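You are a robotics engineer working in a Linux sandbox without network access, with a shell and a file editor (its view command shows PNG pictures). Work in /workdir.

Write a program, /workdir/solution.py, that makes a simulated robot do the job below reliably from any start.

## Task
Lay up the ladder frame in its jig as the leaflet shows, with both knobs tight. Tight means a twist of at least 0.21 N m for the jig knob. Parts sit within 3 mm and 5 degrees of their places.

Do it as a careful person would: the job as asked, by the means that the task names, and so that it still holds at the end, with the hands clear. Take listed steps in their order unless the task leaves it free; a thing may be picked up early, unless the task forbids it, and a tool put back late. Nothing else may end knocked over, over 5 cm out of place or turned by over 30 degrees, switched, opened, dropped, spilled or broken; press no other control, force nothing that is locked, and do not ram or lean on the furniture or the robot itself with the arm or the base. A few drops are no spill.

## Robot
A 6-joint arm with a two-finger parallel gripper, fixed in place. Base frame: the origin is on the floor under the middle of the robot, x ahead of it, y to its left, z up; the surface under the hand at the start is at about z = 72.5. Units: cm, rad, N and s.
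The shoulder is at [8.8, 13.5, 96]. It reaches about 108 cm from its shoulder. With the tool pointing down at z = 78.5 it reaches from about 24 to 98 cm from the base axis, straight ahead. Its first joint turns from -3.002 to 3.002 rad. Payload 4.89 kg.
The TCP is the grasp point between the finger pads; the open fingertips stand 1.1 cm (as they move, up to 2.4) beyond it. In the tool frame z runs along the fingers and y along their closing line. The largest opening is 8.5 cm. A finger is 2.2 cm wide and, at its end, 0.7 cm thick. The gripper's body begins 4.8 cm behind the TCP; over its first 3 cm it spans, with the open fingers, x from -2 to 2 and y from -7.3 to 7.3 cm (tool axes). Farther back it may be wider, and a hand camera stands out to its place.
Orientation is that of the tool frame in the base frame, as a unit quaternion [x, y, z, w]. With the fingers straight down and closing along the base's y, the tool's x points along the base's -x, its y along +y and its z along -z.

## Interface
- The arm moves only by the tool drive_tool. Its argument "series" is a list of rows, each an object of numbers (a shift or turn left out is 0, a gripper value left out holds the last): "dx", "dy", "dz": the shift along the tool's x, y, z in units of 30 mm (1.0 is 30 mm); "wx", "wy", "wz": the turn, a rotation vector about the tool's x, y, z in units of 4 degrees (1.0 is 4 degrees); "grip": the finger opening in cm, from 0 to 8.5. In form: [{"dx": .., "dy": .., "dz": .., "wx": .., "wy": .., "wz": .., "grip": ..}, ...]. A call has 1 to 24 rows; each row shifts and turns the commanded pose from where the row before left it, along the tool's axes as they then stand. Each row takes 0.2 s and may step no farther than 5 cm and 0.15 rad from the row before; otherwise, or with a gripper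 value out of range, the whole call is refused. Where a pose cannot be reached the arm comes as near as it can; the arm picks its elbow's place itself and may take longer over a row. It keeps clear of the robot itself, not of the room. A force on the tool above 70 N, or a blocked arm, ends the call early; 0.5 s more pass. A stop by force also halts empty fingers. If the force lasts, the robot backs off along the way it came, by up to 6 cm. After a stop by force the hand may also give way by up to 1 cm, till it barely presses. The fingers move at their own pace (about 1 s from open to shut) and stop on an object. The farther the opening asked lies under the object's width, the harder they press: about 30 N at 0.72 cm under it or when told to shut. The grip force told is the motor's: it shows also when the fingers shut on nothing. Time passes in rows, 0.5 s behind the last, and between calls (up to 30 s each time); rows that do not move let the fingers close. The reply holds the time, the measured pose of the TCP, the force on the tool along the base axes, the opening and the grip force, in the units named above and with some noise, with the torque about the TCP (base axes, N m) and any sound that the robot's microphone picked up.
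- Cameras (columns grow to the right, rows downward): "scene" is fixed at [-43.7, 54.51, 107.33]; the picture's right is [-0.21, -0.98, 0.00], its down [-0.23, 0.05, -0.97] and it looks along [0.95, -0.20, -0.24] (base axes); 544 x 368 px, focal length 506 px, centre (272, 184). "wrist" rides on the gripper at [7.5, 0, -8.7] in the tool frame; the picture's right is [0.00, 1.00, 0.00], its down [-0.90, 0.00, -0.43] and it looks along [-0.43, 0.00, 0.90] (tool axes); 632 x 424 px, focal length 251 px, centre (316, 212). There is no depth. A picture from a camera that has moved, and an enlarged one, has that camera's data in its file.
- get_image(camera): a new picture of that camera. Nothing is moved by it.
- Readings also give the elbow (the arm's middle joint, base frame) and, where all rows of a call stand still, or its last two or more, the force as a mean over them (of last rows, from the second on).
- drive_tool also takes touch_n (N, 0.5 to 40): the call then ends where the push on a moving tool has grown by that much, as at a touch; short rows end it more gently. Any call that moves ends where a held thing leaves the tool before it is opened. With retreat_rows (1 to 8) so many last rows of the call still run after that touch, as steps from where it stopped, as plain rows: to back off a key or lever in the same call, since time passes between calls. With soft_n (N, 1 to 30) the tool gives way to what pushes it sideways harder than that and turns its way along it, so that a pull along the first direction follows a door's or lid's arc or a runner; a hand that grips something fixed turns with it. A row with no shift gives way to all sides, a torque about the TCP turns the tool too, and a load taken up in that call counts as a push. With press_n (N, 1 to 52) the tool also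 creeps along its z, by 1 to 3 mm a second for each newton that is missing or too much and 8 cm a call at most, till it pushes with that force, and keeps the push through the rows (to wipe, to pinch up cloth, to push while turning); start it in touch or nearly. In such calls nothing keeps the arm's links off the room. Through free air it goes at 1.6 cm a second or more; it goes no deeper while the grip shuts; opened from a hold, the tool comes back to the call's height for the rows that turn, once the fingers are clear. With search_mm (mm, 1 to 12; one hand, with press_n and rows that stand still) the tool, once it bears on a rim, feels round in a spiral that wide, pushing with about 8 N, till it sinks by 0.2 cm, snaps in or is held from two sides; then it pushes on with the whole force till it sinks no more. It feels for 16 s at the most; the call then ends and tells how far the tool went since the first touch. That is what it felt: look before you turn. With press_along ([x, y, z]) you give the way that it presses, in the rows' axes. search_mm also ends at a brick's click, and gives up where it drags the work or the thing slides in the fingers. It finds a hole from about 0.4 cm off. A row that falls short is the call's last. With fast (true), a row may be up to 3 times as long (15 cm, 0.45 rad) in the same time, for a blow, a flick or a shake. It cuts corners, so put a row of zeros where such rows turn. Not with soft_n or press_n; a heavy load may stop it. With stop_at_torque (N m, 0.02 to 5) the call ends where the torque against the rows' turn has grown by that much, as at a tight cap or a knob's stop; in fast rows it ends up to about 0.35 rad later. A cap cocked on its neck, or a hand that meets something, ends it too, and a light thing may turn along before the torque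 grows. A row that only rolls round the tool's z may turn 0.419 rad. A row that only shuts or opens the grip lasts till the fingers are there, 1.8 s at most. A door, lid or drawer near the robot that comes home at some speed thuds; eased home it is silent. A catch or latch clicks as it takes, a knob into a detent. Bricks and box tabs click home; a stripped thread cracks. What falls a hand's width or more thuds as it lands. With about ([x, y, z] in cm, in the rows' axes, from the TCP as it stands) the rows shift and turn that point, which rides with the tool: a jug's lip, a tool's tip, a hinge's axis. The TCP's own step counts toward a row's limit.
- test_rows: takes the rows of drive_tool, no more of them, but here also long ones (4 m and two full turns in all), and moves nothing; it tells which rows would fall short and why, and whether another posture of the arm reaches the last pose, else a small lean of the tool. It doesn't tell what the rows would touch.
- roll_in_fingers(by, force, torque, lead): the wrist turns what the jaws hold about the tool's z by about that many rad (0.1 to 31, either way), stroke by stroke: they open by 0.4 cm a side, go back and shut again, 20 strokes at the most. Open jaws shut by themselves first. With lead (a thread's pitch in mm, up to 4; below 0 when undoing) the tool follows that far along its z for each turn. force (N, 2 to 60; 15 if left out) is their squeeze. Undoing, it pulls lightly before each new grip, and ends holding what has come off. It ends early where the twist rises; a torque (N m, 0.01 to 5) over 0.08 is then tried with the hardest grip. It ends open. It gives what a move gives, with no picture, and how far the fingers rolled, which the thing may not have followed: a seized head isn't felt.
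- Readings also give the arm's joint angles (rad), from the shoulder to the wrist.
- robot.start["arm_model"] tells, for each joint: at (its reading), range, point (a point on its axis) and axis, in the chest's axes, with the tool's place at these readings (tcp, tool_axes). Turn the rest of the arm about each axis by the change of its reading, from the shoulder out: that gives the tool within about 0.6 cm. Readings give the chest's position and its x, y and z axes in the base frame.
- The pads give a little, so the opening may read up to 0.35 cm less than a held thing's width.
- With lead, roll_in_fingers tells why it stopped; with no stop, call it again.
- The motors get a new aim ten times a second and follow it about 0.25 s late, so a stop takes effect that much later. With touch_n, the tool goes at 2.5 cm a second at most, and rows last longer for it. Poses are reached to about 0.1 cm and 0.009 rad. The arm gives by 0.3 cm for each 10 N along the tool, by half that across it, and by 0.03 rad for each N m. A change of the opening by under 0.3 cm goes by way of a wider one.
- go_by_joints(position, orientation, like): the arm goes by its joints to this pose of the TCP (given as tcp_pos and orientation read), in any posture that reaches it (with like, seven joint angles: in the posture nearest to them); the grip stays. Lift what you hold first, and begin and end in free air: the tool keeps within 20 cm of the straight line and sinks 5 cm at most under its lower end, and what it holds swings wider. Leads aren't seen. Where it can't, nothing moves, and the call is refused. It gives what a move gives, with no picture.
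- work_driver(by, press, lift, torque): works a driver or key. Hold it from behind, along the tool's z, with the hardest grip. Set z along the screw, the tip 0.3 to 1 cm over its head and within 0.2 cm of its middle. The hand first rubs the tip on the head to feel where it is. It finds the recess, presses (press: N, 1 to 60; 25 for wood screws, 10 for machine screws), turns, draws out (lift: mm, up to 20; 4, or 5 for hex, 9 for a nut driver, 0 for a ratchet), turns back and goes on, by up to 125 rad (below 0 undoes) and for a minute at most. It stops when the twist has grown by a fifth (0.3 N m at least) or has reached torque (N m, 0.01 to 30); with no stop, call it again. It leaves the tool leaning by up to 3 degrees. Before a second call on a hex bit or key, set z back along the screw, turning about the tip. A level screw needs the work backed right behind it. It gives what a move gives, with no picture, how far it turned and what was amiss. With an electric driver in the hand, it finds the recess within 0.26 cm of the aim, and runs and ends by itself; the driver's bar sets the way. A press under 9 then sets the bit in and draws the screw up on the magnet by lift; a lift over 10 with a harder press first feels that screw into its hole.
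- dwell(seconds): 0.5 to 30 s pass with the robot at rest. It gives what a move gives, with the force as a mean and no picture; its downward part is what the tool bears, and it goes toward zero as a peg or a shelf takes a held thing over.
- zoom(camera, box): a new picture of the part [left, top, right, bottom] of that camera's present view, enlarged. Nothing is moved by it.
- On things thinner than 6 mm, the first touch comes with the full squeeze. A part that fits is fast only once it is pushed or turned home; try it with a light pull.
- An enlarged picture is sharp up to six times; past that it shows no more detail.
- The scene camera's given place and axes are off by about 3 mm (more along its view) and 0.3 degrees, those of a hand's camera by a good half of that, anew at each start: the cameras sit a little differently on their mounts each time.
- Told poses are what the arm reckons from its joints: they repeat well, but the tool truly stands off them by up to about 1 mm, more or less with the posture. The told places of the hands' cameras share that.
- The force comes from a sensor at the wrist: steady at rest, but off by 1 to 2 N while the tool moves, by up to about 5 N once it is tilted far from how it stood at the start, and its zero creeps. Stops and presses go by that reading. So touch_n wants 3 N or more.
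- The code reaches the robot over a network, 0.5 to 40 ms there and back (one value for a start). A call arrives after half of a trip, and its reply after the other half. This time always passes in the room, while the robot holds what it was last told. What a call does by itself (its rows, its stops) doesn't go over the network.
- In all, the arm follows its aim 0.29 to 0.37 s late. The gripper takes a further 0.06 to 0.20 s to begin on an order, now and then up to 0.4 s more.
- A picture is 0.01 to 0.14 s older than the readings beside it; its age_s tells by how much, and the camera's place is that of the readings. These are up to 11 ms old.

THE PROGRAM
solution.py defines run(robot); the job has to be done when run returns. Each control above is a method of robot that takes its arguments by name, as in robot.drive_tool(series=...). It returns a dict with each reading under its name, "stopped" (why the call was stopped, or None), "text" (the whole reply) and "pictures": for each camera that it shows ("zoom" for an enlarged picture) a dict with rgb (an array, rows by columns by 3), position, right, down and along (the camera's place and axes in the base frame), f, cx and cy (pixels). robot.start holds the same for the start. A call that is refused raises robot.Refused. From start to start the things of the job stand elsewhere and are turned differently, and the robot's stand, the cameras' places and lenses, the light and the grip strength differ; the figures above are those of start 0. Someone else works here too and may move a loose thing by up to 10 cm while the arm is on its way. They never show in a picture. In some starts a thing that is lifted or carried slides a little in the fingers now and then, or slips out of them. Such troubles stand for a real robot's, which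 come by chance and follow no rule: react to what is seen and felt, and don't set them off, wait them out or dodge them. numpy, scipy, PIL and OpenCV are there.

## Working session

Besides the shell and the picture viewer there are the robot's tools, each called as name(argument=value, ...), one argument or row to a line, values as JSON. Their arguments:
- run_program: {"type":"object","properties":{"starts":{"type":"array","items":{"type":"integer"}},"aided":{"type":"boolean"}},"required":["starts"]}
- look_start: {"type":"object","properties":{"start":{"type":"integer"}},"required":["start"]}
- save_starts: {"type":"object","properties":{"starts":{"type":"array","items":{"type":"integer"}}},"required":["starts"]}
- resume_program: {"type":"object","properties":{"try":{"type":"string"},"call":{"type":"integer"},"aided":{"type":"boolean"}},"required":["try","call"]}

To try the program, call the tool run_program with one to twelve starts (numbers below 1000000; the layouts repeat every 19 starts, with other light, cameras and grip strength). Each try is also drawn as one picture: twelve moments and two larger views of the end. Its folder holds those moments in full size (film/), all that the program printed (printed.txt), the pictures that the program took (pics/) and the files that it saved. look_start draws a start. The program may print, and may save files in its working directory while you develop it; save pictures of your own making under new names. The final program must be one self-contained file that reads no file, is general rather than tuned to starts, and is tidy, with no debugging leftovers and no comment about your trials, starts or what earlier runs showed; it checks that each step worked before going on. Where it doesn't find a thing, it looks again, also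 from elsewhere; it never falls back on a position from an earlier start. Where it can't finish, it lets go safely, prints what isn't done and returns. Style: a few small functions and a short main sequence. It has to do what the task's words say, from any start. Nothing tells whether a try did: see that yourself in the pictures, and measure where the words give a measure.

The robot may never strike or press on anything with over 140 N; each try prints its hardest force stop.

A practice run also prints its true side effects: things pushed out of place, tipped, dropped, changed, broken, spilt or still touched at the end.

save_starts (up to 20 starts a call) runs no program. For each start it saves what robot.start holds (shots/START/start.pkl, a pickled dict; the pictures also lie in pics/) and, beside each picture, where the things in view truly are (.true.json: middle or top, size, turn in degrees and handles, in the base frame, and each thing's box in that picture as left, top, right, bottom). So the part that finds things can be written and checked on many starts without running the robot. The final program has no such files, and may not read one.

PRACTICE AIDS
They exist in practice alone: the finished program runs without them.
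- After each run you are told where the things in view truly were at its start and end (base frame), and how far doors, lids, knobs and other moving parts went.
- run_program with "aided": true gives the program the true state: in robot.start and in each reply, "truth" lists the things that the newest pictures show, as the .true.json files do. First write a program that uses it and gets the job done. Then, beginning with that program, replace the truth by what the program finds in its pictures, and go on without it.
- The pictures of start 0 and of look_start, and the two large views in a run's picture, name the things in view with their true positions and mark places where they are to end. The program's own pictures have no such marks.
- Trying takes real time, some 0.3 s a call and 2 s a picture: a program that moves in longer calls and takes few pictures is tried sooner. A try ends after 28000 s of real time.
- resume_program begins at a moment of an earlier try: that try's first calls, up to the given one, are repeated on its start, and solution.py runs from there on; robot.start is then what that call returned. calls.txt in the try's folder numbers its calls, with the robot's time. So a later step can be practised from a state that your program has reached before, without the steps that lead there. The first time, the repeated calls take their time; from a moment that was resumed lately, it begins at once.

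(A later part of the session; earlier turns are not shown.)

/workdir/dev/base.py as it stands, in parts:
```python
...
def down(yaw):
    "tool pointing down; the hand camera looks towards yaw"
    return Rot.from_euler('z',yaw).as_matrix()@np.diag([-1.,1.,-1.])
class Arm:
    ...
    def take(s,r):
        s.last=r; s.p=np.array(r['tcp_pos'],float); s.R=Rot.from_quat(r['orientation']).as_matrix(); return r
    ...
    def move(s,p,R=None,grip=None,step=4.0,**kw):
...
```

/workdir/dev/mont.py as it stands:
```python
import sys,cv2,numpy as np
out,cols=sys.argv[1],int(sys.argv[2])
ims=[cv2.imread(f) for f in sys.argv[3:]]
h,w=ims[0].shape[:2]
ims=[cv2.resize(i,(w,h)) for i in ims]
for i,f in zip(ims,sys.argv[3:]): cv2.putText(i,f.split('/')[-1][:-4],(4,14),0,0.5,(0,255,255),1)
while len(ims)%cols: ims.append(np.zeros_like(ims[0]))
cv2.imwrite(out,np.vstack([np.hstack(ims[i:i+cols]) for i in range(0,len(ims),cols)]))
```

run_program(
  starts=[0],
)

```text
start 0: the program ran to its end; ended at 6 s after 13 calls; force stops 0; side effects: none; picture: runs/004_start0/film.png
truly, at the start (base frame, cm): jig pin middle [83.7, -10.1, 75.2], turned 90.0 degrees; flanged bush middle [91.9, 19.8, 74.3], turned 36.0 degrees; jig pin middle [40.9, 17.7, 76.4], turned -141.0 degrees; flanged bush middle [79.8, 27.0, 74.3], turned 153.0 degrees; jig pin middle [83.1, -1.6, 75.2], turned -2.0 degrees; flanged bush middle [58.8, 0.9, 73.4], turned 59.0 degrees; jig pin middle [51.2, 8.3, 76.4], turned -49.0 degrees; flanged bush middle [101.5, 11.1, 74.3], turned 18.0 degrees; side rail middle [36.8, 41.7, 73.7], turned 45.0 degrees; slotted end tube middle [19.2, 47.2, 73.7], turned 15.0 degrees; lifting lug middle [77.0, 10.2, 76.2], turned -41.0 degrees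; bridge clamp middle [35.5, 23.4, 73.1], turned -47.0 degrees; side rail middle [33.6, 48.1, 73.7], turned 51.0 degrees; slotted end tube middle [29.2, 65.9, 73.7], turned -171.0 degrees; lifting lug middle [79.9, 13.6, 76.2], turned -41.0 degrees; bridge clamp middle [51.6, 8.6, 73.1], turned -63.0 degrees
truly, at the end (base frame, cm): jig pin middle [83.7, -10.1, 75.2], turned 90.0 degrees; flanged bush middle [91.9, 19.8, 74.3], turned 36.0 degrees; jig pin middle [40.9, 17.7, 76.4], turned -141.0 degrees; flanged bush middle [79.8, 27.0, 74.3], turned 153.0 degrees; jig pin middle [83.1, -1.6, 75.2], turned -2.0 degrees; flanged bush middle [58.8, 0.9, 73.4], turned 59.0 degrees; jig pin middle [51.2, 8.3, 76.4], turned -49.0 degrees; flanged bush middle [101.5, 11.1, 74.3], turned 18.0 degrees; side rail middle [36.8, 41.7, 73.7], turned 45.0 degrees; slotted end tube middle [19.2, 47.2, 73.7], turned 15.0 degrees; lifting lug middle [77.0, 10.2, 76.2], turned -41.0 degrees; bridge clamp middle [35.5, 23.4, 73.1], turned -47.0 degrees; side rail middle [33.6, 48.1, 73.7], turned 51.0 degrees; slotted end tube middle [29.2, 65.9, 73.7], turned -171.0 degrees; lifting lug middle [79.9, 13.6, 76.2], turned -41.0 degrees; bridge clamp middle [51.6, 8.6, 73.1], turned -63.0 degrees
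time_s: 5.4
tcp_pos: [58.04, 39.96, 97.04]
orientation: [-0.354, 0.854, 0.145, 0.354]
force: [-2.2, -1.1, -2.9]
moment: [0.35, -0.41, -0.01]
finger_gap: 8.51
grasp_force: 0.1
joint angles: [0.332, 0.311, 0.0, 2.093, 3.136, 1.258, -0.335]
elbow: [18.12, 4.9, 136.51]
joints allow a turn about the tool's z of: [3.316, -2.618]
chest position: [0.0, 0.0, 96.01]
chest axes: [[1.0, 0.0, 0.0], [0.0, 1.0, 0.0], [0.0, 0.0, 1.0]]
1005.0 948.0 848.0
1005.0 316.0 848.0
1005.0 -316.0 848.0
1005.0 948.0 424.0
1005.0 316.0 424.0
1005.0 -316.0 424.0
1005.0 948.0 0.0
1005.0 316.0 0.0
1005.0 -316.0 0.0
```

```bash
cd /workdir; ls runs/004_start0 runs/004_start0/*/ | head -60
```

```text
runs/004_start0:
calls.txt
film
film.png
leaf.png
pics
printed.txt
solution.py

runs/004_start0/film/:
00_0s.png
01_0s.png
02_0s.png
03_5s.png
04_5s.png
05_5s.png
06_5s.png
07_5s.png
08_5s.png
09_6s.png
10_6s.png
11_6s.png

runs/004_start0/pics/:
000_scene.json
000_scene.png
000_wrist.json
000_wrist.png
005_wrist.json
005_wrist.png
006_zoom.json
006_zoom.png
007_zoom.json
007_zoom.png
008_zoom.json
008_zoom.png
009_zoom.json
009_zoom.png
010_zoom.json
010_zoom.png
011_zoom.json
011_zoom.png
012_zoom.json
012_zoom.png
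013_zoom.json
013_zoom.png
014_zoom.json
014_zoom.png
```

View /workdir/runs/004_start0/leaf.png

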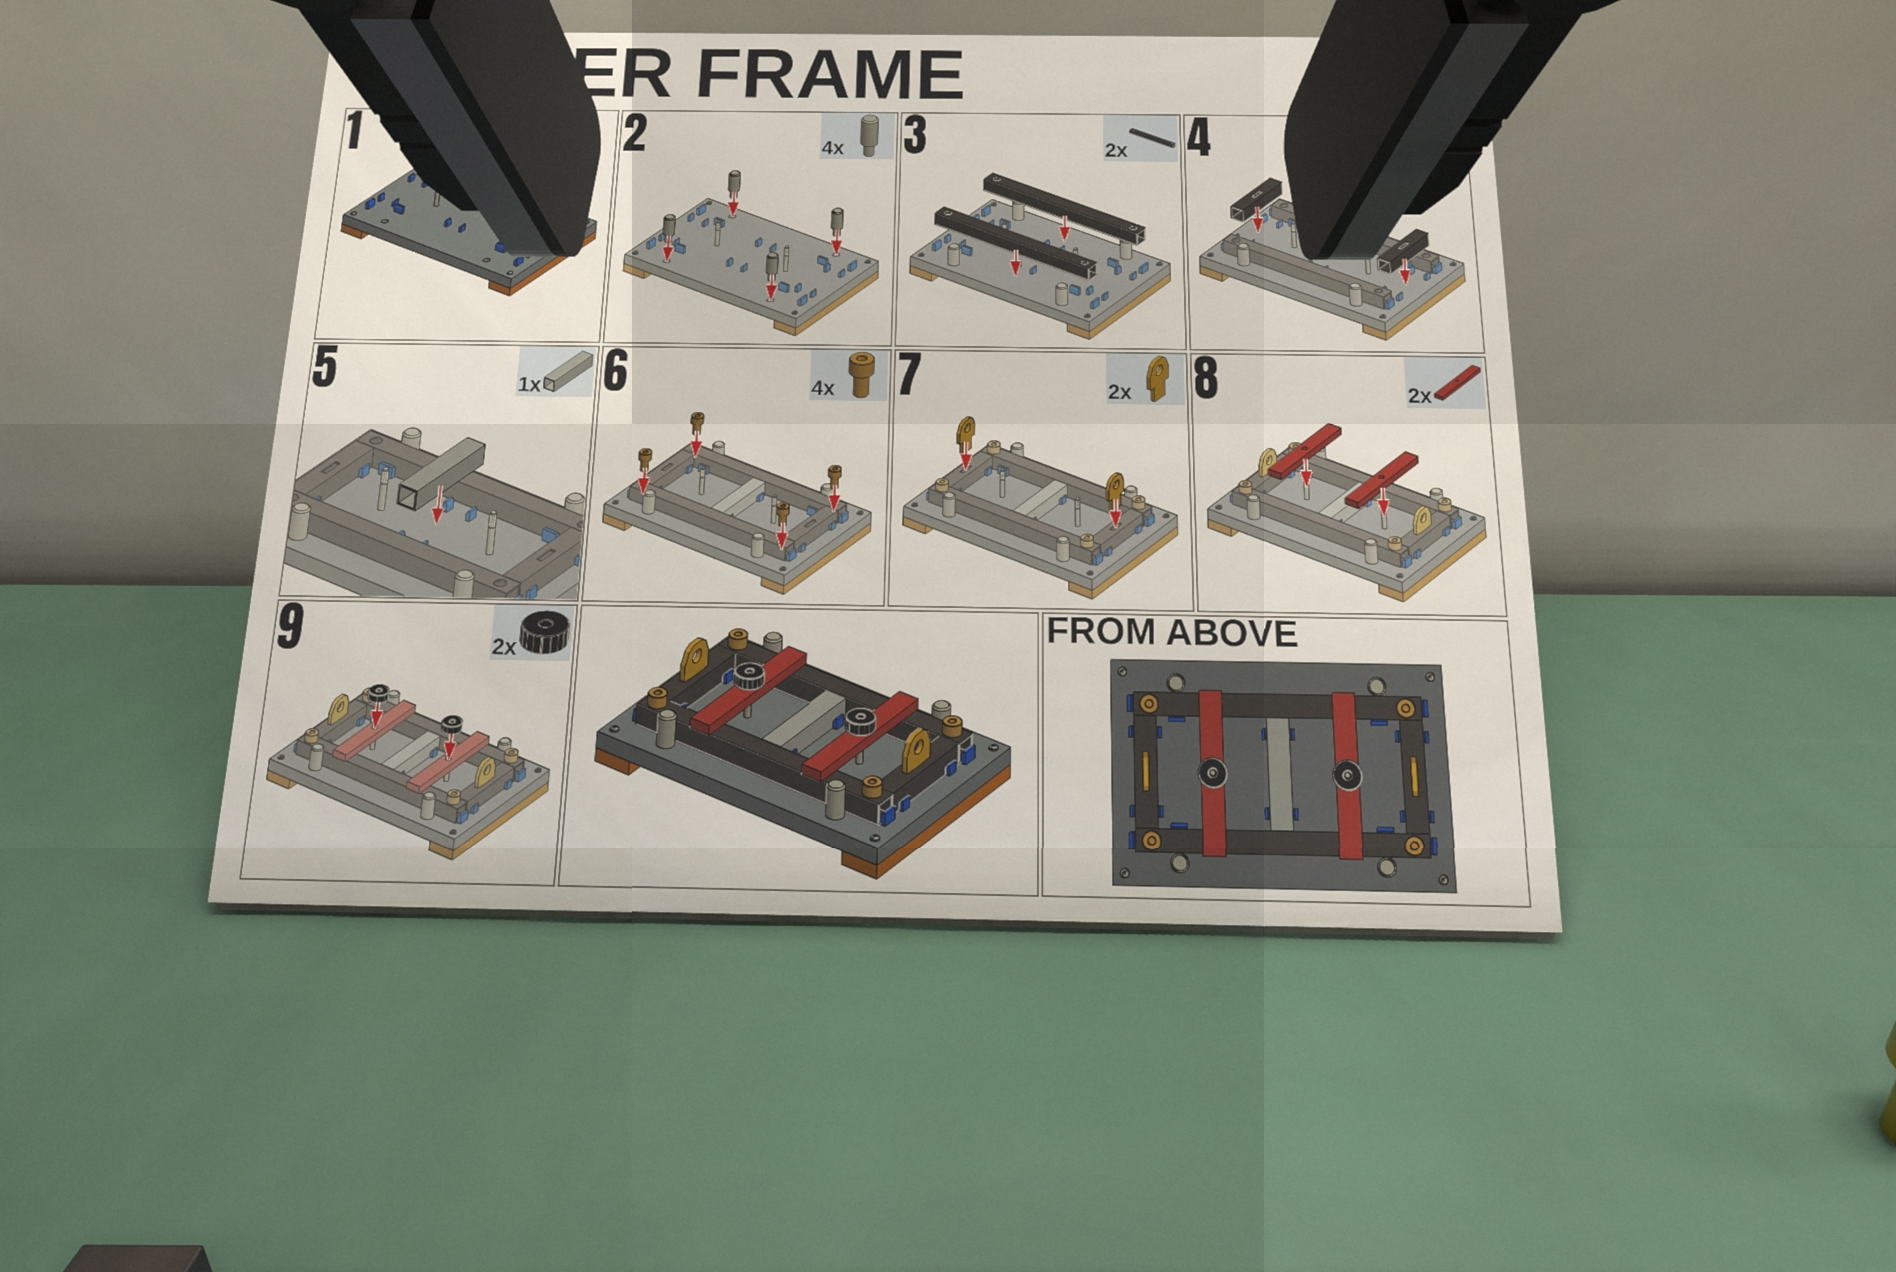

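```bash
cd /workdir; cat > dev/tools.py <<'EOF'
import json,cv2,numpy as np
class Pic:
    def __init__(s,path):
        path=path.replace('.png','')
        s.rgb=cv2.imread(path+'.png')[:,:,::-1].copy(); d=json.load(open(path+'.json'))
        s.pos=np.array(d['position']); s.R=np.array([d['right'],d['down'],d['along']]).T; s.f=d['f']; s.c=np.array([d['cx'],d['cy']])
    def proj(s,P):
        q=(np.asarray(P,float)-s.pos)@s.R; return q[...,:2]/q[...,2:]*s.f+s.c
    def ray(s,uv):
        uv=np.asarray(uv,float); q=np.concatenate([(uv-s.c)/s.f,np.ones(uv.shape[:-1]+(1,))],-1); return q@s.R.T
    def back(s,uv,z):
        r=s.ray(uv); return s.pos+r*((z-s.pos[2])/r[...,2:])
def tri(obs):
    A=np.zeros((3,3));b=np.zeros(3)
    for p,uv in obs:
        r=p.ray(uv); r/=np.linalg.norm(r); M=np.eye(3)-np.outer(r,r); A+=M; b+=M@p.pos
    return np.linalg.solve(A,b)
EOF
cd dev; python3 -c "
from tools import *
p=Pic('../runs/003_start0/pics/003_wrist'); q=Pic('../runs/003_start0/pics/012_wrist')
c=p.back([(135,65),(410,65),(394,223),(174,224)],76.5); print(c,c.mean(0),np.linalg.norm(c-np.roll(c,1,0),axis=1))
"; cd ..;  cat dev/base.py > solution.py; cat >> solution.py <<'EOF'
def look(a,target,yaw,dist,pitch=0):
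    "camera at dist from target; pitch = angle of the optical axis from the vertical"
    R=down(yaw)@Rot.from_euler('y',25.35-pitch,degrees=True).as_matrix()
    al=R@np.array([-0.4282,0,0.9037])
    cam=np.array(target)-al*dist
    r=a.move(cam-R@np.array([7.5,0,-8.7]),R)
    a.take(a.r.dwell(seconds=0.5))
    print(a.p)
def mosaic(robot,box,k):
    W,H=632//k,424//k
    for y in range(box[1],box[3]-5,H):
        for x in range(box[0],box[2]-5,W):
            robot.zoom(camera='wrist',box=[x,y,x+W,y+H])
def run(robot):
    a=Arm(robot)
    r=a.move([61,2,106])
    J=np.array([54.3,24.6,76.5])
    for yaw,pitch in ((45,10),(-45,25),(135,25),(45,35)):
        look(a,J,np.radians(yaw),30,pitch)
        robot.get_image(camera='wrist')
        mosaic(robot,[158,106,474,318],4)
    for T,yaw,pitch in (([83.4,-1.6,75],0,45),([80,27,74.3],10,45),([78,12,76],45,45),([19.2,47.2,75],90,20),([26.5,33,75],45,20),([51.2,8.3,76],0,35),([58.8,0.9,73.4],0,15),([92,4,73],0,40),([73,-12,74],0,30)):
        look(a,np.array(T)+[0,0,8],np.radians(yaw),24,pitch)
        look(a,T,np.radians(yaw),24,pitch)
        robot.get_image(camera='wrist')
        robot.zoom(camera='wrist',box=[237,159,395,265])
        look(a,np.array(T)+[0,0,8],np.radians(yaw),24,pitch)
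EOF
```

```text
[[59.01600608  5.47956094 76.5       ]
 [33.4412918  31.14061921 76.5       ]
 [49.41395052 48.47044682 76.5       ]
 [76.18303315 21.77690804 76.5       ]] [54.51357039 26.71688375 76.5       ] [23.67087537 36.22921365 23.56796029 37.80381988]
```

```bash
cd /workdir; sed -i 's/J=np.array(\[54.3,24.6,76.5\])/J=np.array([54.5,26.7,76.5])/' solution.py
```

```text
(no output)
```

run_program(
  starts=[0],
  aided=true,
)

```text
start 0: the program ran to its end; ended at 91 s after 102 calls; force stops 0; side effects: none; picture: runs/005_start0/film.png
truly, at the start (base frame, cm): jig pin middle [83.7, -10.1, 75.2], turned 90.0 degrees; flanged bush middle [91.9, 19.8, 74.3], turned 36.0 degrees; jig pin middle [40.9, 17.7, 76.4], turned -141.0 degrees; flanged bush middle [79.8, 27.0, 74.3], turned 153.0 degrees; jig pin middle [83.1, -1.6, 75.2], turned -2.0 degrees; flanged bush middle [58.8, 0.9, 73.4], turned 59.0 degrees; jig pin middle [51.2, 8.3, 76.4], turned -49.0 degrees; flanged bush middle [101.5, 11.1, 74.3], turned 18.0 degrees; side rail middle [36.8, 41.7, 73.7], turned 45.0 degrees; slotted end tube middle [19.2, 47.2, 73.7], turned 15.0 degrees; lifting lug middle [77.0, 10.2, 76.2], turned -41.0 degrees; bridge clamp middle [35.5, 23.4, 73.1], turned -47.0 degrees; side rail middle [33.6, 48.1, 73.7], turned 51.0 degrees; slotted end tube middle [29.2, 65.9, 73.7], turned -171.0 degrees; lifting lug middle [79.9, 13.6, 76.2], turned -41.0 degrees; bridge clamp middle [51.6, 8.6, 73.1], turned -63.0 degrees
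truly, at the end (base frame, cm): jig pin middle [83.7, -10.1, 75.2], turned 90.0 degrees; flanged bush middle [91.9, 19.8, 74.3], turned 36.0 degrees; jig pin middle [40.9, 17.7, 76.4], turned -141.0 degrees; flanged bush middle [79.8, 27.0, 74.3], turned 153.0 degrees; jig pin middle [83.1, -1.6, 75.2], turned -2.0 degrees; flanged bush middle [58.8, 0.9, 73.4], turned 59.0 degrees; jig pin middle [51.2, 8.3, 76.4], turned -49.0 degrees; flanged bush middle [101.5, 11.1, 74.3], turned 18.0 degrees; side rail middle [36.8, 41.7, 73.7], turned 45.0 degrees; slotted end tube middle [19.2, 47.2, 73.7], turned 15.0 degrees; lifting lug middle [77.0, 10.2, 76.2], turned -41.0 degrees; bridge clamp middle [35.5, 23.4, 73.1], turned -47.0 degrees; side rail middle [33.6, 48.1, 73.7], turned 51.0 degrees; slotted end tube middle [29.2, 65.9, 73.7], turned -171.0 degrees; lifting lug middle [79.9, 13.6, 76.2], turned -41.0 degrees; bridge clamp middle [51.6, 8.6, 73.1], turned -63.0 degrees
[54.27 26.45 95.72]
[50.83 30.31 94.88]
[58.19 23.03 94.94]
[48.56 20.83 93.76]
[76.37 -1.6  94.17]
[76.49 -1.65 86.37]
[76.41 -1.54 94.28]
[73.27 25.72 93.54]
[73.06 25.84 85.67]
[73.17 25.82 93.55]
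[73.06  7.01 95.31]
[73.07  7.11 87.31]
[73.07  7.03 95.31]
[19.31 45.9  96.39]
[19.26 45.61 88.21]
[19.15 45.67 96.17]
[25.43 31.94 96.13]
[25.4  31.89 88.24]
[25.36 31.86 96.15]
[46.36  8.31 96.24]
[46.3   8.33 88.35]
[46.25  8.23 96.31]
[58.43  0.96 94.67]
[58.4   0.96 86.72]
[58.37  0.86 94.67]
[86.05  4.11 92.91]
[86.02  3.99 84.89]
[86.03  4.02 92.85]
[ 69.25 -12.04  94.66]
[ 69.14 -12.08  86.81]
[ 69.23 -12.01  94.7 ]
```

```bash
cd /workdir; ls runs/005_start0/pics/*.png | xargs -n1 basename | tr '\n' ' '; python3 dev/mont.py /tmp/a.png 3 $(ls runs/005_start0/pics/*zoom.png | tail -9);  python3 dev/mont.py /tmp/b.png 2 $(ls runs/005_start0/pics/*wrist.png | sed -n 2,5p)
```

```text
000_scene.png 000_wrist.png 004_wrist.png 005_zoom.png 006_zoom.png 007_zoom.png 008_zoom.png 012_wrist.png 013_zoom.png 014_zoom.png 015_zoom.png 016_zoom.png 021_wrist.png 022_zoom.png 023_zoom.png 024_zoom.png 025_zoom.png 029_wrist.png 030_zoom.png 031_zoom.png 032_zoom.png 033_zoom.png 039_wrist.png 040_zoom.png 048_wrist.png 049_zoom.png 058_wrist.png 059_zoom.png 067_wrist.png 068_zoom.png 077_wrist.png 078_zoom.png 086_wrist.png 087_zoom.png 095_wrist.png 096_zoom.png 105_wrist.png 106_zoom.png 114_wrist.png 115_zoom.png 
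```

View /tmp/a.png

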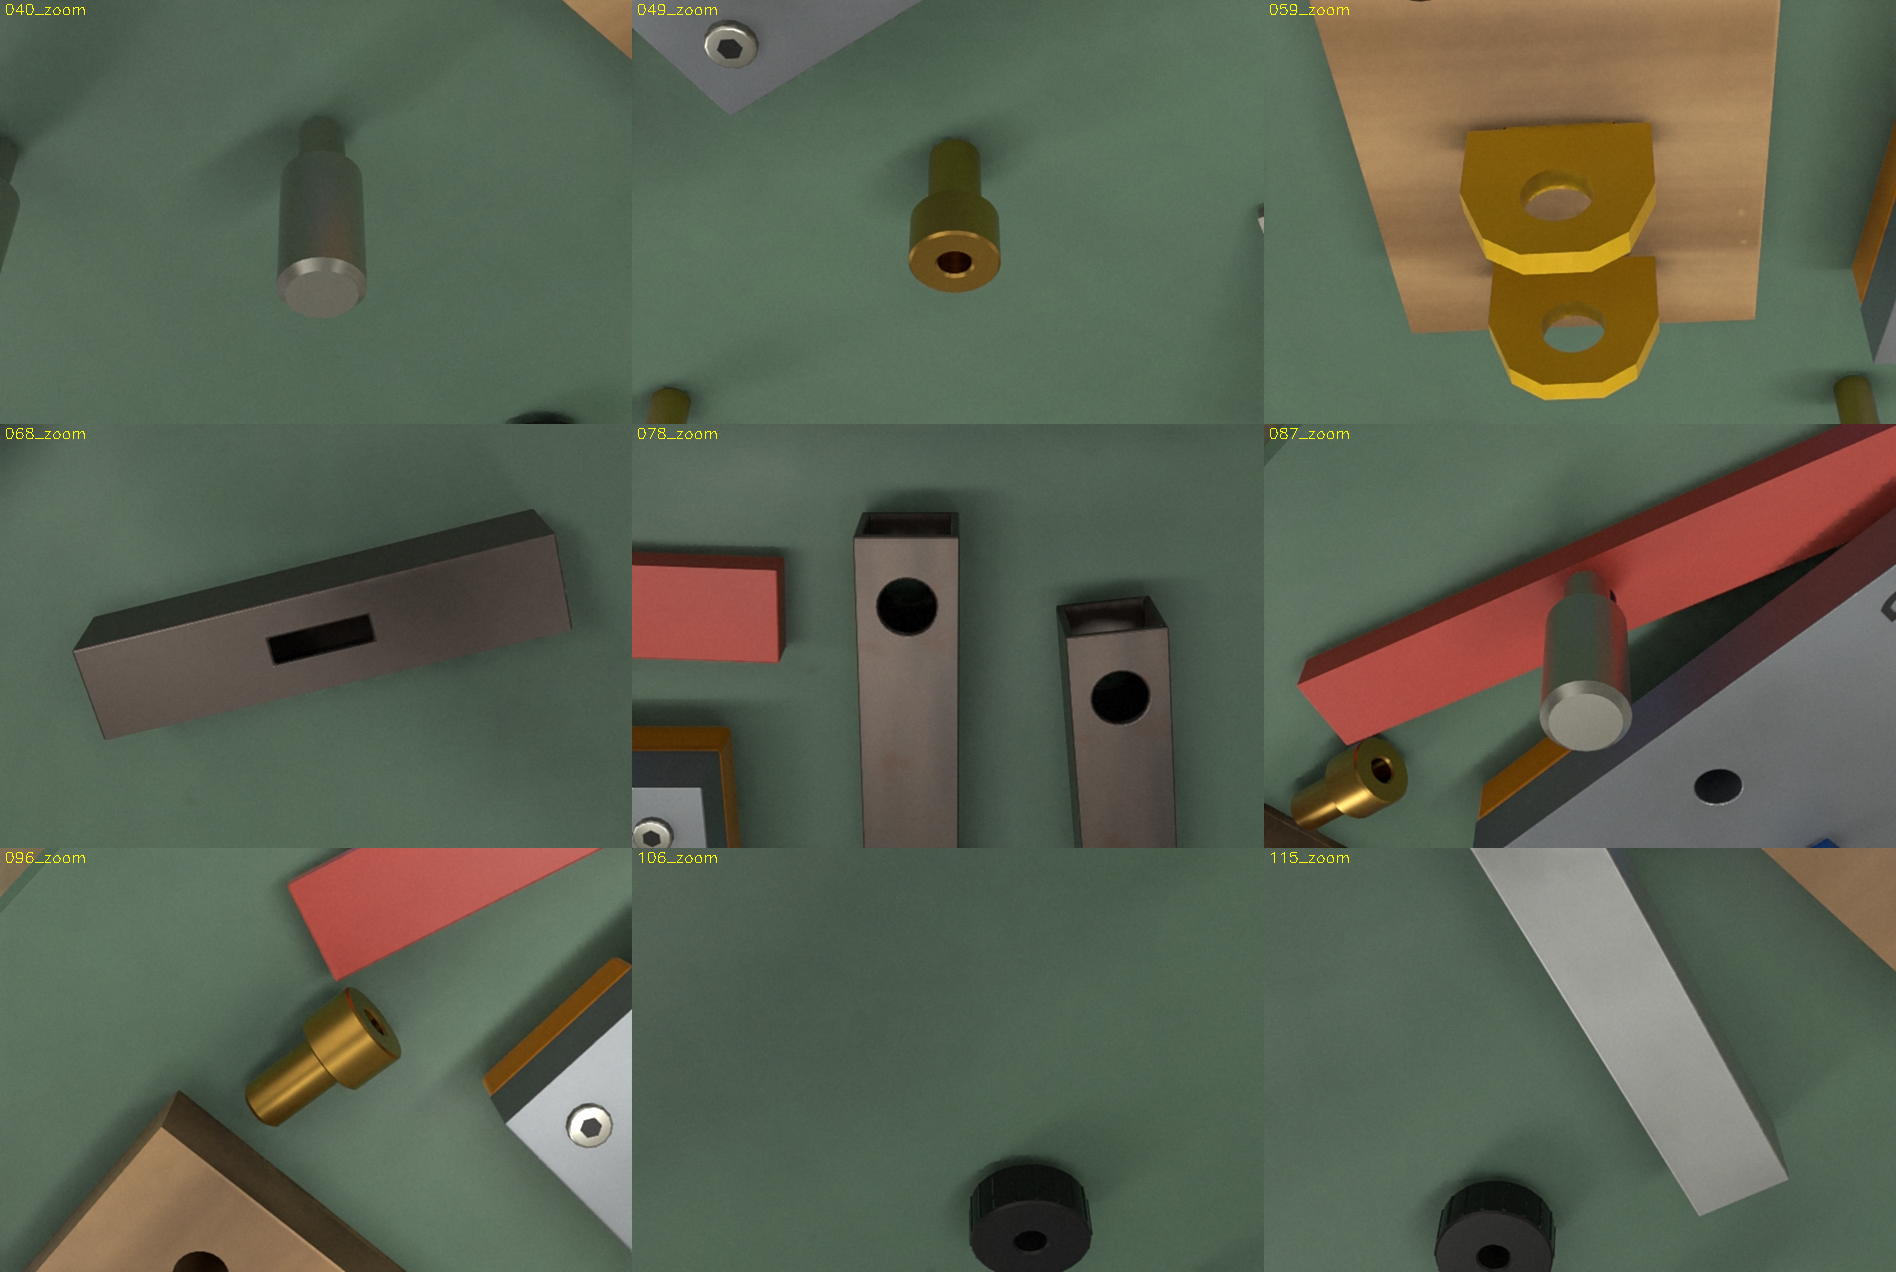

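View /tmp/b.png

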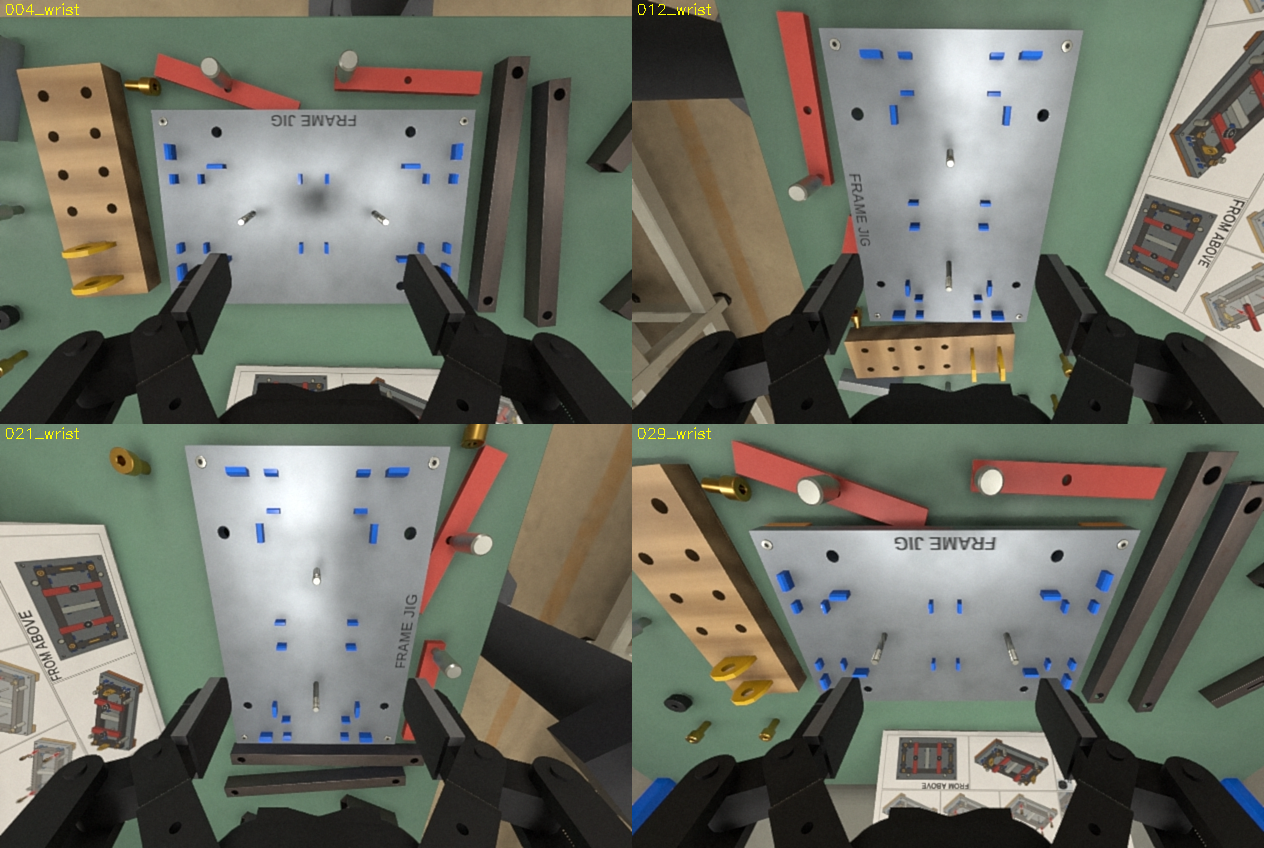

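```bash
cd /workdir/dev; cat > /tmp/j.py <<'EOF'
import sys; sys.path.insert(0,'/workdir/dev')
from tools import *
D='/workdir/runs/005_start0/pics/'
views=[[5,6,7,8],[13,14,15,16],[22,23,24,25],[30,31,32,33]]
P=[[Pic(D+'%03d_zoom'%i) for i in v] for v in views]
W=[Pic(D+'%03d_wrist'%i) for i in (4,12,21,29)]
c=np.array([54.5,26.7]); th=np.radians(-45)
U=np.array([np.cos(th),np.sin(th)]); V=np.array([-U[1],U[0]])
S=40
def ortho(ps,w,z):
    u,v=np.meshgrid((np.arange(40*S)-20*S)/S,-(np.arange(28*S)-14*S)/S)
    X=np.dstack([c[0]+u*U[0]+v*V[0],c[1]+u*U[1]+v*V[1],u*0+z])
    out=None
    for p in [w]+ps:
        uv=(p.proj(X)-0.5).astype(np.float32)
        im=cv2.remap(p.rgb,uv[...,0],uv[...,1],cv2.INTER_LINEAR)
        ok=(uv[...,0]>=0)&(uv[...,0]<631)&(uv[...,1]>=0)&(uv[...,1]<423)
        if out is None: out=im
        else: out[ok]=im[ok]
    return out
if __name__=='__main__':
    # holes
    for k,(hu,hv) in enumerate([(-11.3,-9.5),(11.3,-9.5),(-11.3,9.5),(11.3,9.5)]):
        obs=[]
        for ps,w in zip(P,W):
            o=ortho(ps,w,76.3); g=o.astype(float).mean(2)
            i0,j0=int(14*S-hv*S),int(20*S+hu*S)
            win=g[i0-70:i0+70,j0-70:j0+70]; m=win<0.55*np.median(win)
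            n,l,st,ce=cv2.connectedComponentsWithStats(m.astype(np.uint8))
            for q in range(1,n):
                if 1200<st[q,4]<2800 and abs(st[q,2]-st[q,3])<8:
                    u=(ce[q,0]+j0-70-20*S)/S; v=-(ce[q,1]+i0-70-14*S)/S
                    X=np.r_[c+u*U+v*V,76.3]; obs.append((w,w.proj(X))); print(k,round(u,3),round(v,3),'dia',2*np.sqrt(st[q,4]/np.pi)/S)
        if len(obs)>1: print('tri',tri(obs))
    cv2.imwrite('/tmp/a.png',ortho(P[0],W[0],76.3)[:,:,::-1])
    cv2.imwrite('/tmp/b.png',ortho(P[1],W[1],76.3)[:,:,::-1])
EOF
python3 /tmp/j.py
```

```text
0 -10.805 -9.234 dia 1.254925560300014
0 -10.671 -9.263 dia 1.2590406002966217
0 -10.786 -9.479 dia 1.2273555052896408
0 -10.833 -9.399 dia 1.267544535908969
tri [40.29520305 27.69780079 76.34885139]
1 11.298 -9.286 dia 1.2501606061472312
1 11.394 -9.293 dia 1.2208546359233765
1 11.324 -9.535 dia 1.2208546359233765
1 11.265 -9.472 dia 1.262196886523601
tri [55.86711258 12.05292967 76.29738184]
2 -10.624 9.592 dia 1.2728697186576066
2 -10.683 9.378 dia 1.2195503036749906
2 -10.772 9.415 dia 1.2001467556018526
tri [53.61818151 40.94894701 76.3186466 ]
3 11.457 9.521 dia 1.2292990623349334
3 11.369 9.326 dia 1.2292990623349334
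3 11.276 9.267 dia 1.191829630062605
tri [69.1946131  25.31419439 76.25314695]
```

View /tmp/a.png

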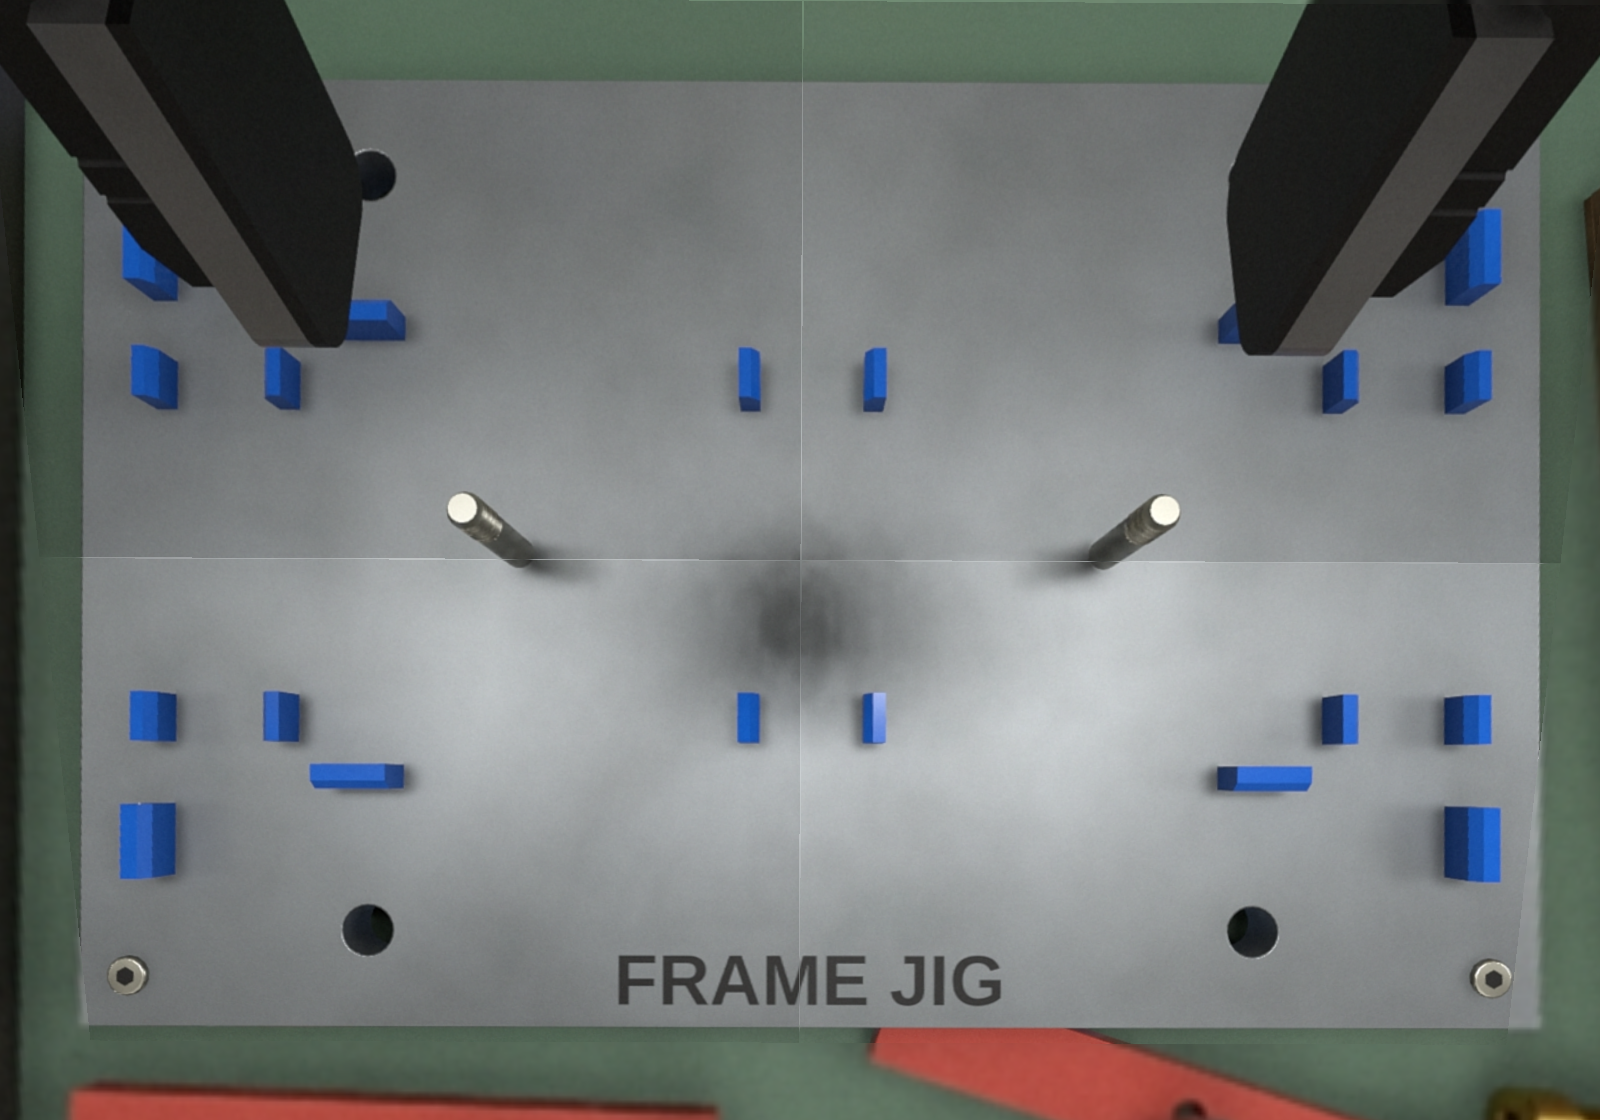

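```bash
cd /workdir; python3 - <<'EOF'
import json,collections
S=collections.Counter()
for s in range(19):
    for c in ('scene','wrist'):
        for t in json.load(open(f'shots/{s}/pics/000_{c}.true.json'))['things']:
            S[(t['name'],tuple(t['size']),tuple(t['foot_top_z']),tuple(sorted(t.keys())))]+=1
for k in sorted(S): print(k[:3],len(k[3]),S[k])
import pickle,numpy as np
from scipy.spatial.transform import Rotation as Rot
for s in range(19):
    d=pickle.load(open(f'shots/{s}/start.pkl','rb')); w=d['pictures']['wrist']
    T=np.array(d['arm_model']['tool_axes']).T
    R=np.array([w['right'],w['down'],w['along']]).T
    print(s,np.round(T.T@(np.array(w['position'])-d['tcp_pos']),2),np.round(T.T@R[:,2],4),np.round(T.T@R[:,0],4),w['f'],w['cx'],w['cy'],w['position'])
print(d['arm_model'],w.keys())
EOF
```

```text
('bridge clamp', (17.6, 2.5, 1.2), (72.5, 73.7)) 7 72
('bridge clamp', (17.6, 2.5, 1.2), (72.5, 73.7)) 6 4
('flanged bush', (2.1, 2.1, 3.7), (71.8, 75.0)) 7 6
('flanged bush', (2.1, 2.1, 3.7), (72.5, 76.2)) 7 126
('flanged bush', (2.1, 2.1, 3.7), (72.5, 76.2)) 6 16
('flanged bush', (2.1, 2.1, 3.7), (73.0, 76.9)) 7 1
('flanged bush', (2.1, 2.1, 3.7), (73.0, 76.9)) 6 1
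('flanged bush', (2.1, 2.1, 3.7), (73.1, 76.9)) 7 2
('jig pin', (2.0, 2.0, 5.4), (72.1, 74.9)) 7 2
('jig pin', (2.0, 2.0, 5.4), (72.3, 74.7)) 7 2
('jig pin', (2.0, 2.0, 5.4), (72.5, 77.9)) 7 116
('jig pin', (2.0, 2.0, 5.4), (72.5, 77.9)) 6 14
('jig pin', (2.0, 2.0, 5.4), (73.7, 79.1)) 7 16
('jig pin', (2.0, 2.0, 5.4), (73.7, 79.1)) 6 2
('lifting lug', (4.2, 0.6, 6.3), (73.1, 79.4)) 7 68
('lifting lug', (4.2, 0.6, 6.3), (73.1, 79.4)) 6 8
('side rail', (32.0, 2.5, 2.5), (72.5, 75.0)) 7 59
('side rail', (32.0, 2.5, 2.5), (72.5, 75.0)) 6 17
('slotted end tube', (11.9, 2.5, 2.5), (72.5, 75.0)) 7 55
('slotted end tube', (11.9, 2.5, 2.5), (72.5, 75.0)) 6 21
0 [ 7.49 -0.03 -8.7 ] [-4.289e-01 -1.000e-04  9.034e-01] [5.e-04 1.e+00 3.e-04] 251.2 316.0 212.0 [ 53.87   2.23 108.8 ]
1 [ 7.56 -0.04 -8.7 ] [-4.296e-01 -5.000e-04  9.030e-01] [2.e-04 1.e+00 6.e-04] 251.2 316.0 212.0 [ 52.13 -10.3  111.22]
2 [ 7.49  0.05 -8.68] [-4.292e-01  1.000e-04  9.031e-01] [1.1e-03 1.0e+00 4.0e-04] 251.2 316.0 212.0 [ 28.1   33.47 115.29]
3 [ 7.49  0.09 -8.66] [-0.4296  0.0014  0.9031] [ 2.3e-03  1.0e+00 -5.0e-04] 251.2 316.0 212.0 [ 15.67  39.35 118.91]
4 [ 7.46 -0.05 -8.68] [-0.4297  0.001   0.903 ] [ 1.4e-03  1.0e+00 -5.0e-04] 251.2 316.0 212.0 [ 38.22 -10.09 117.12]
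5 [ 7.55 -0.03 -8.7 ] [-4.307e-01 -3.000e-04  9.025e-01] [-4.e-04  1.e+00  3.e-04] 251.2 316.0 212.0 [ 39.35  22.   117.27]
6 [ 7.46  0.04 -8.69] [-4.302e-01  6.000e-04  9.028e-01] [-0.001   1.     -0.0011] 251.2 316.0 212.0 [ 46.94  13.53 109.42]
7 [ 7.52 -0.06 -8.68] [-4.306e-01  6.000e-04  9.025e-01] [-0.0016  1.     -0.0014] 251.2 316.0 212.0 [ 49.14  -8.56 119.21]
8 [ 7.44 -0.04 -8.66] [-4.298e-01  7.000e-04  9.029e-01] [-8.e-04  1.e+00 -1.e-03] 251.2 316.0 212.0 [ 42.62  20.95 116.35]
9 [ 7.49 -0.03 -8.71] [-4.294e-01  8.000e-04  9.031e-01] [-0.e+00  1.e+00 -9.e-04] 251.2 316.0 212.0 [ 44.18  -8.63 109.89]
10 [ 7.59 -0.02 -8.68] [-0.4303  0.0016  0.9027] [ 0.      1.     -0.0018] 251.2 316.0 212.0 [  9.39  42.62 109.44]
11 [ 7.47  0.02 -8.65] [-4.305e-01 -5.000e-04  9.026e-01] [-0.e+00  1.e+00  5.e-04] 251.2 316.0 212.0 [ 21.27  47.48 113.48]
12 [ 7.57  0.04 -8.69] [-4.311e-01 -1.000e-04  9.023e-01] [-9.e-04  1.e+00 -3.e-04] 251.2 316.0 212.0 [ 25.97  35.03 119.28]
13 [ 7.54  0.04 -8.69] [-4.306e-01  5.000e-04  9.025e-01] [ 4.e-04  1.e+00 -2.e-04] 251.2 316.0 212.0 [ 20.17  44.12 114.68]
14 [ 7.52 -0.07 -8.68] [-0.4309  0.0015  0.9023] [ 5.0e-04  1.0e+00 -1.4e-03] 251.2 316.0 212.0 [ 34.96 -16.01 112.57]
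15 [ 7.44 -0.02 -8.67] [-0.43    0.0012  0.9029] [ 1.1e-03  1.0e+00 -9.0e-04] 251.2 316.0 212.0 [ 23.64  48.94 109.49]
16 [ 7.48  0.01 -8.69] [-0.4302  0.0033  0.9027] [ 0.0011  1.     -0.003 ] 251.2 316.0 212.0 [ 48.07  -7.2  117.02]
17 [ 7.52 -0.06 -8.68] [-4.296e-01  2.000e-04  9.030e-01] [ 0.e+00  1.e+00 -3.e-04] 251.2 316.0 212.0 [ 45.54   0.58 117.01]
18 [ 7.5   0.04 -8.68] [-4.306e-01  3.000e-04  9.026e-01] [ 2.e-04  1.e+00 -1.e-04] 251.2 316.0 212.0 [ 38.87  32.79 118.54]
{'at': [0.4208, 0.02932, 0.0, 1.6544, 1.68372, 1.57062, 0.4208], 'range': [[-2.96706, 2.96706], [-1.65806, 1.95477], [0.0, 0.0], [0.03491, 2.86234], [-1.15192, 4.76475], [-2.96706, 2.96706], [-3.05433, 3.05433]], 'point': [[6.0, 0.0, 0.0], [0.36, 12.6, 0.0], [0.36, 12.6, 0.0], [6.85, 1.15, 42.48], [42.41, 17.06, 38.06], [37.22, 28.65, 38.06], [46.35, 32.74, 28.06]], 'axis': [[0.0, 0.0, 1.0], [-0.4085, 0.9128, 0.0], [0.0, 0.0, 0.0], [-0.4085, 0.9128, 0.0], [0.4085, -0.9128, 0.0], [-0.9128, -0.4085, -0.0001], [0.0, 0.0001, -1.0]], 'slides': [False, False, False, False, False, False, False], 'tcp': [46.35, 32.74, 13.86], 'tool_axes': [[-1.0, -0.0001, 0.0], [-0.0001, 1.0, 0.0001], [0.0, 0.0001, -1.0]]} dict_keys(['position', 'right', 'down', 'along', 'f', 'cx', 'cy', 'age_s', 'rgb'])
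```

```bash
cd /workdir; python3 - <<'EOF'
import cv2,numpy as np
D='runs/005_start0/pics/'
ims=[cv2.imread(D+'%03d_zoom.png'%i) for i in (30,31,22,23)]
cv2.imwrite('/tmp/a.png',cv2.resize(np.vstack([np.hstack(ims[:2]),np.hstack(ims[2:])]),None,fx=1.4,fy=1.4,interpolation=cv2.INTER_CUBIC))
EOF
```

```text
(no output)
```

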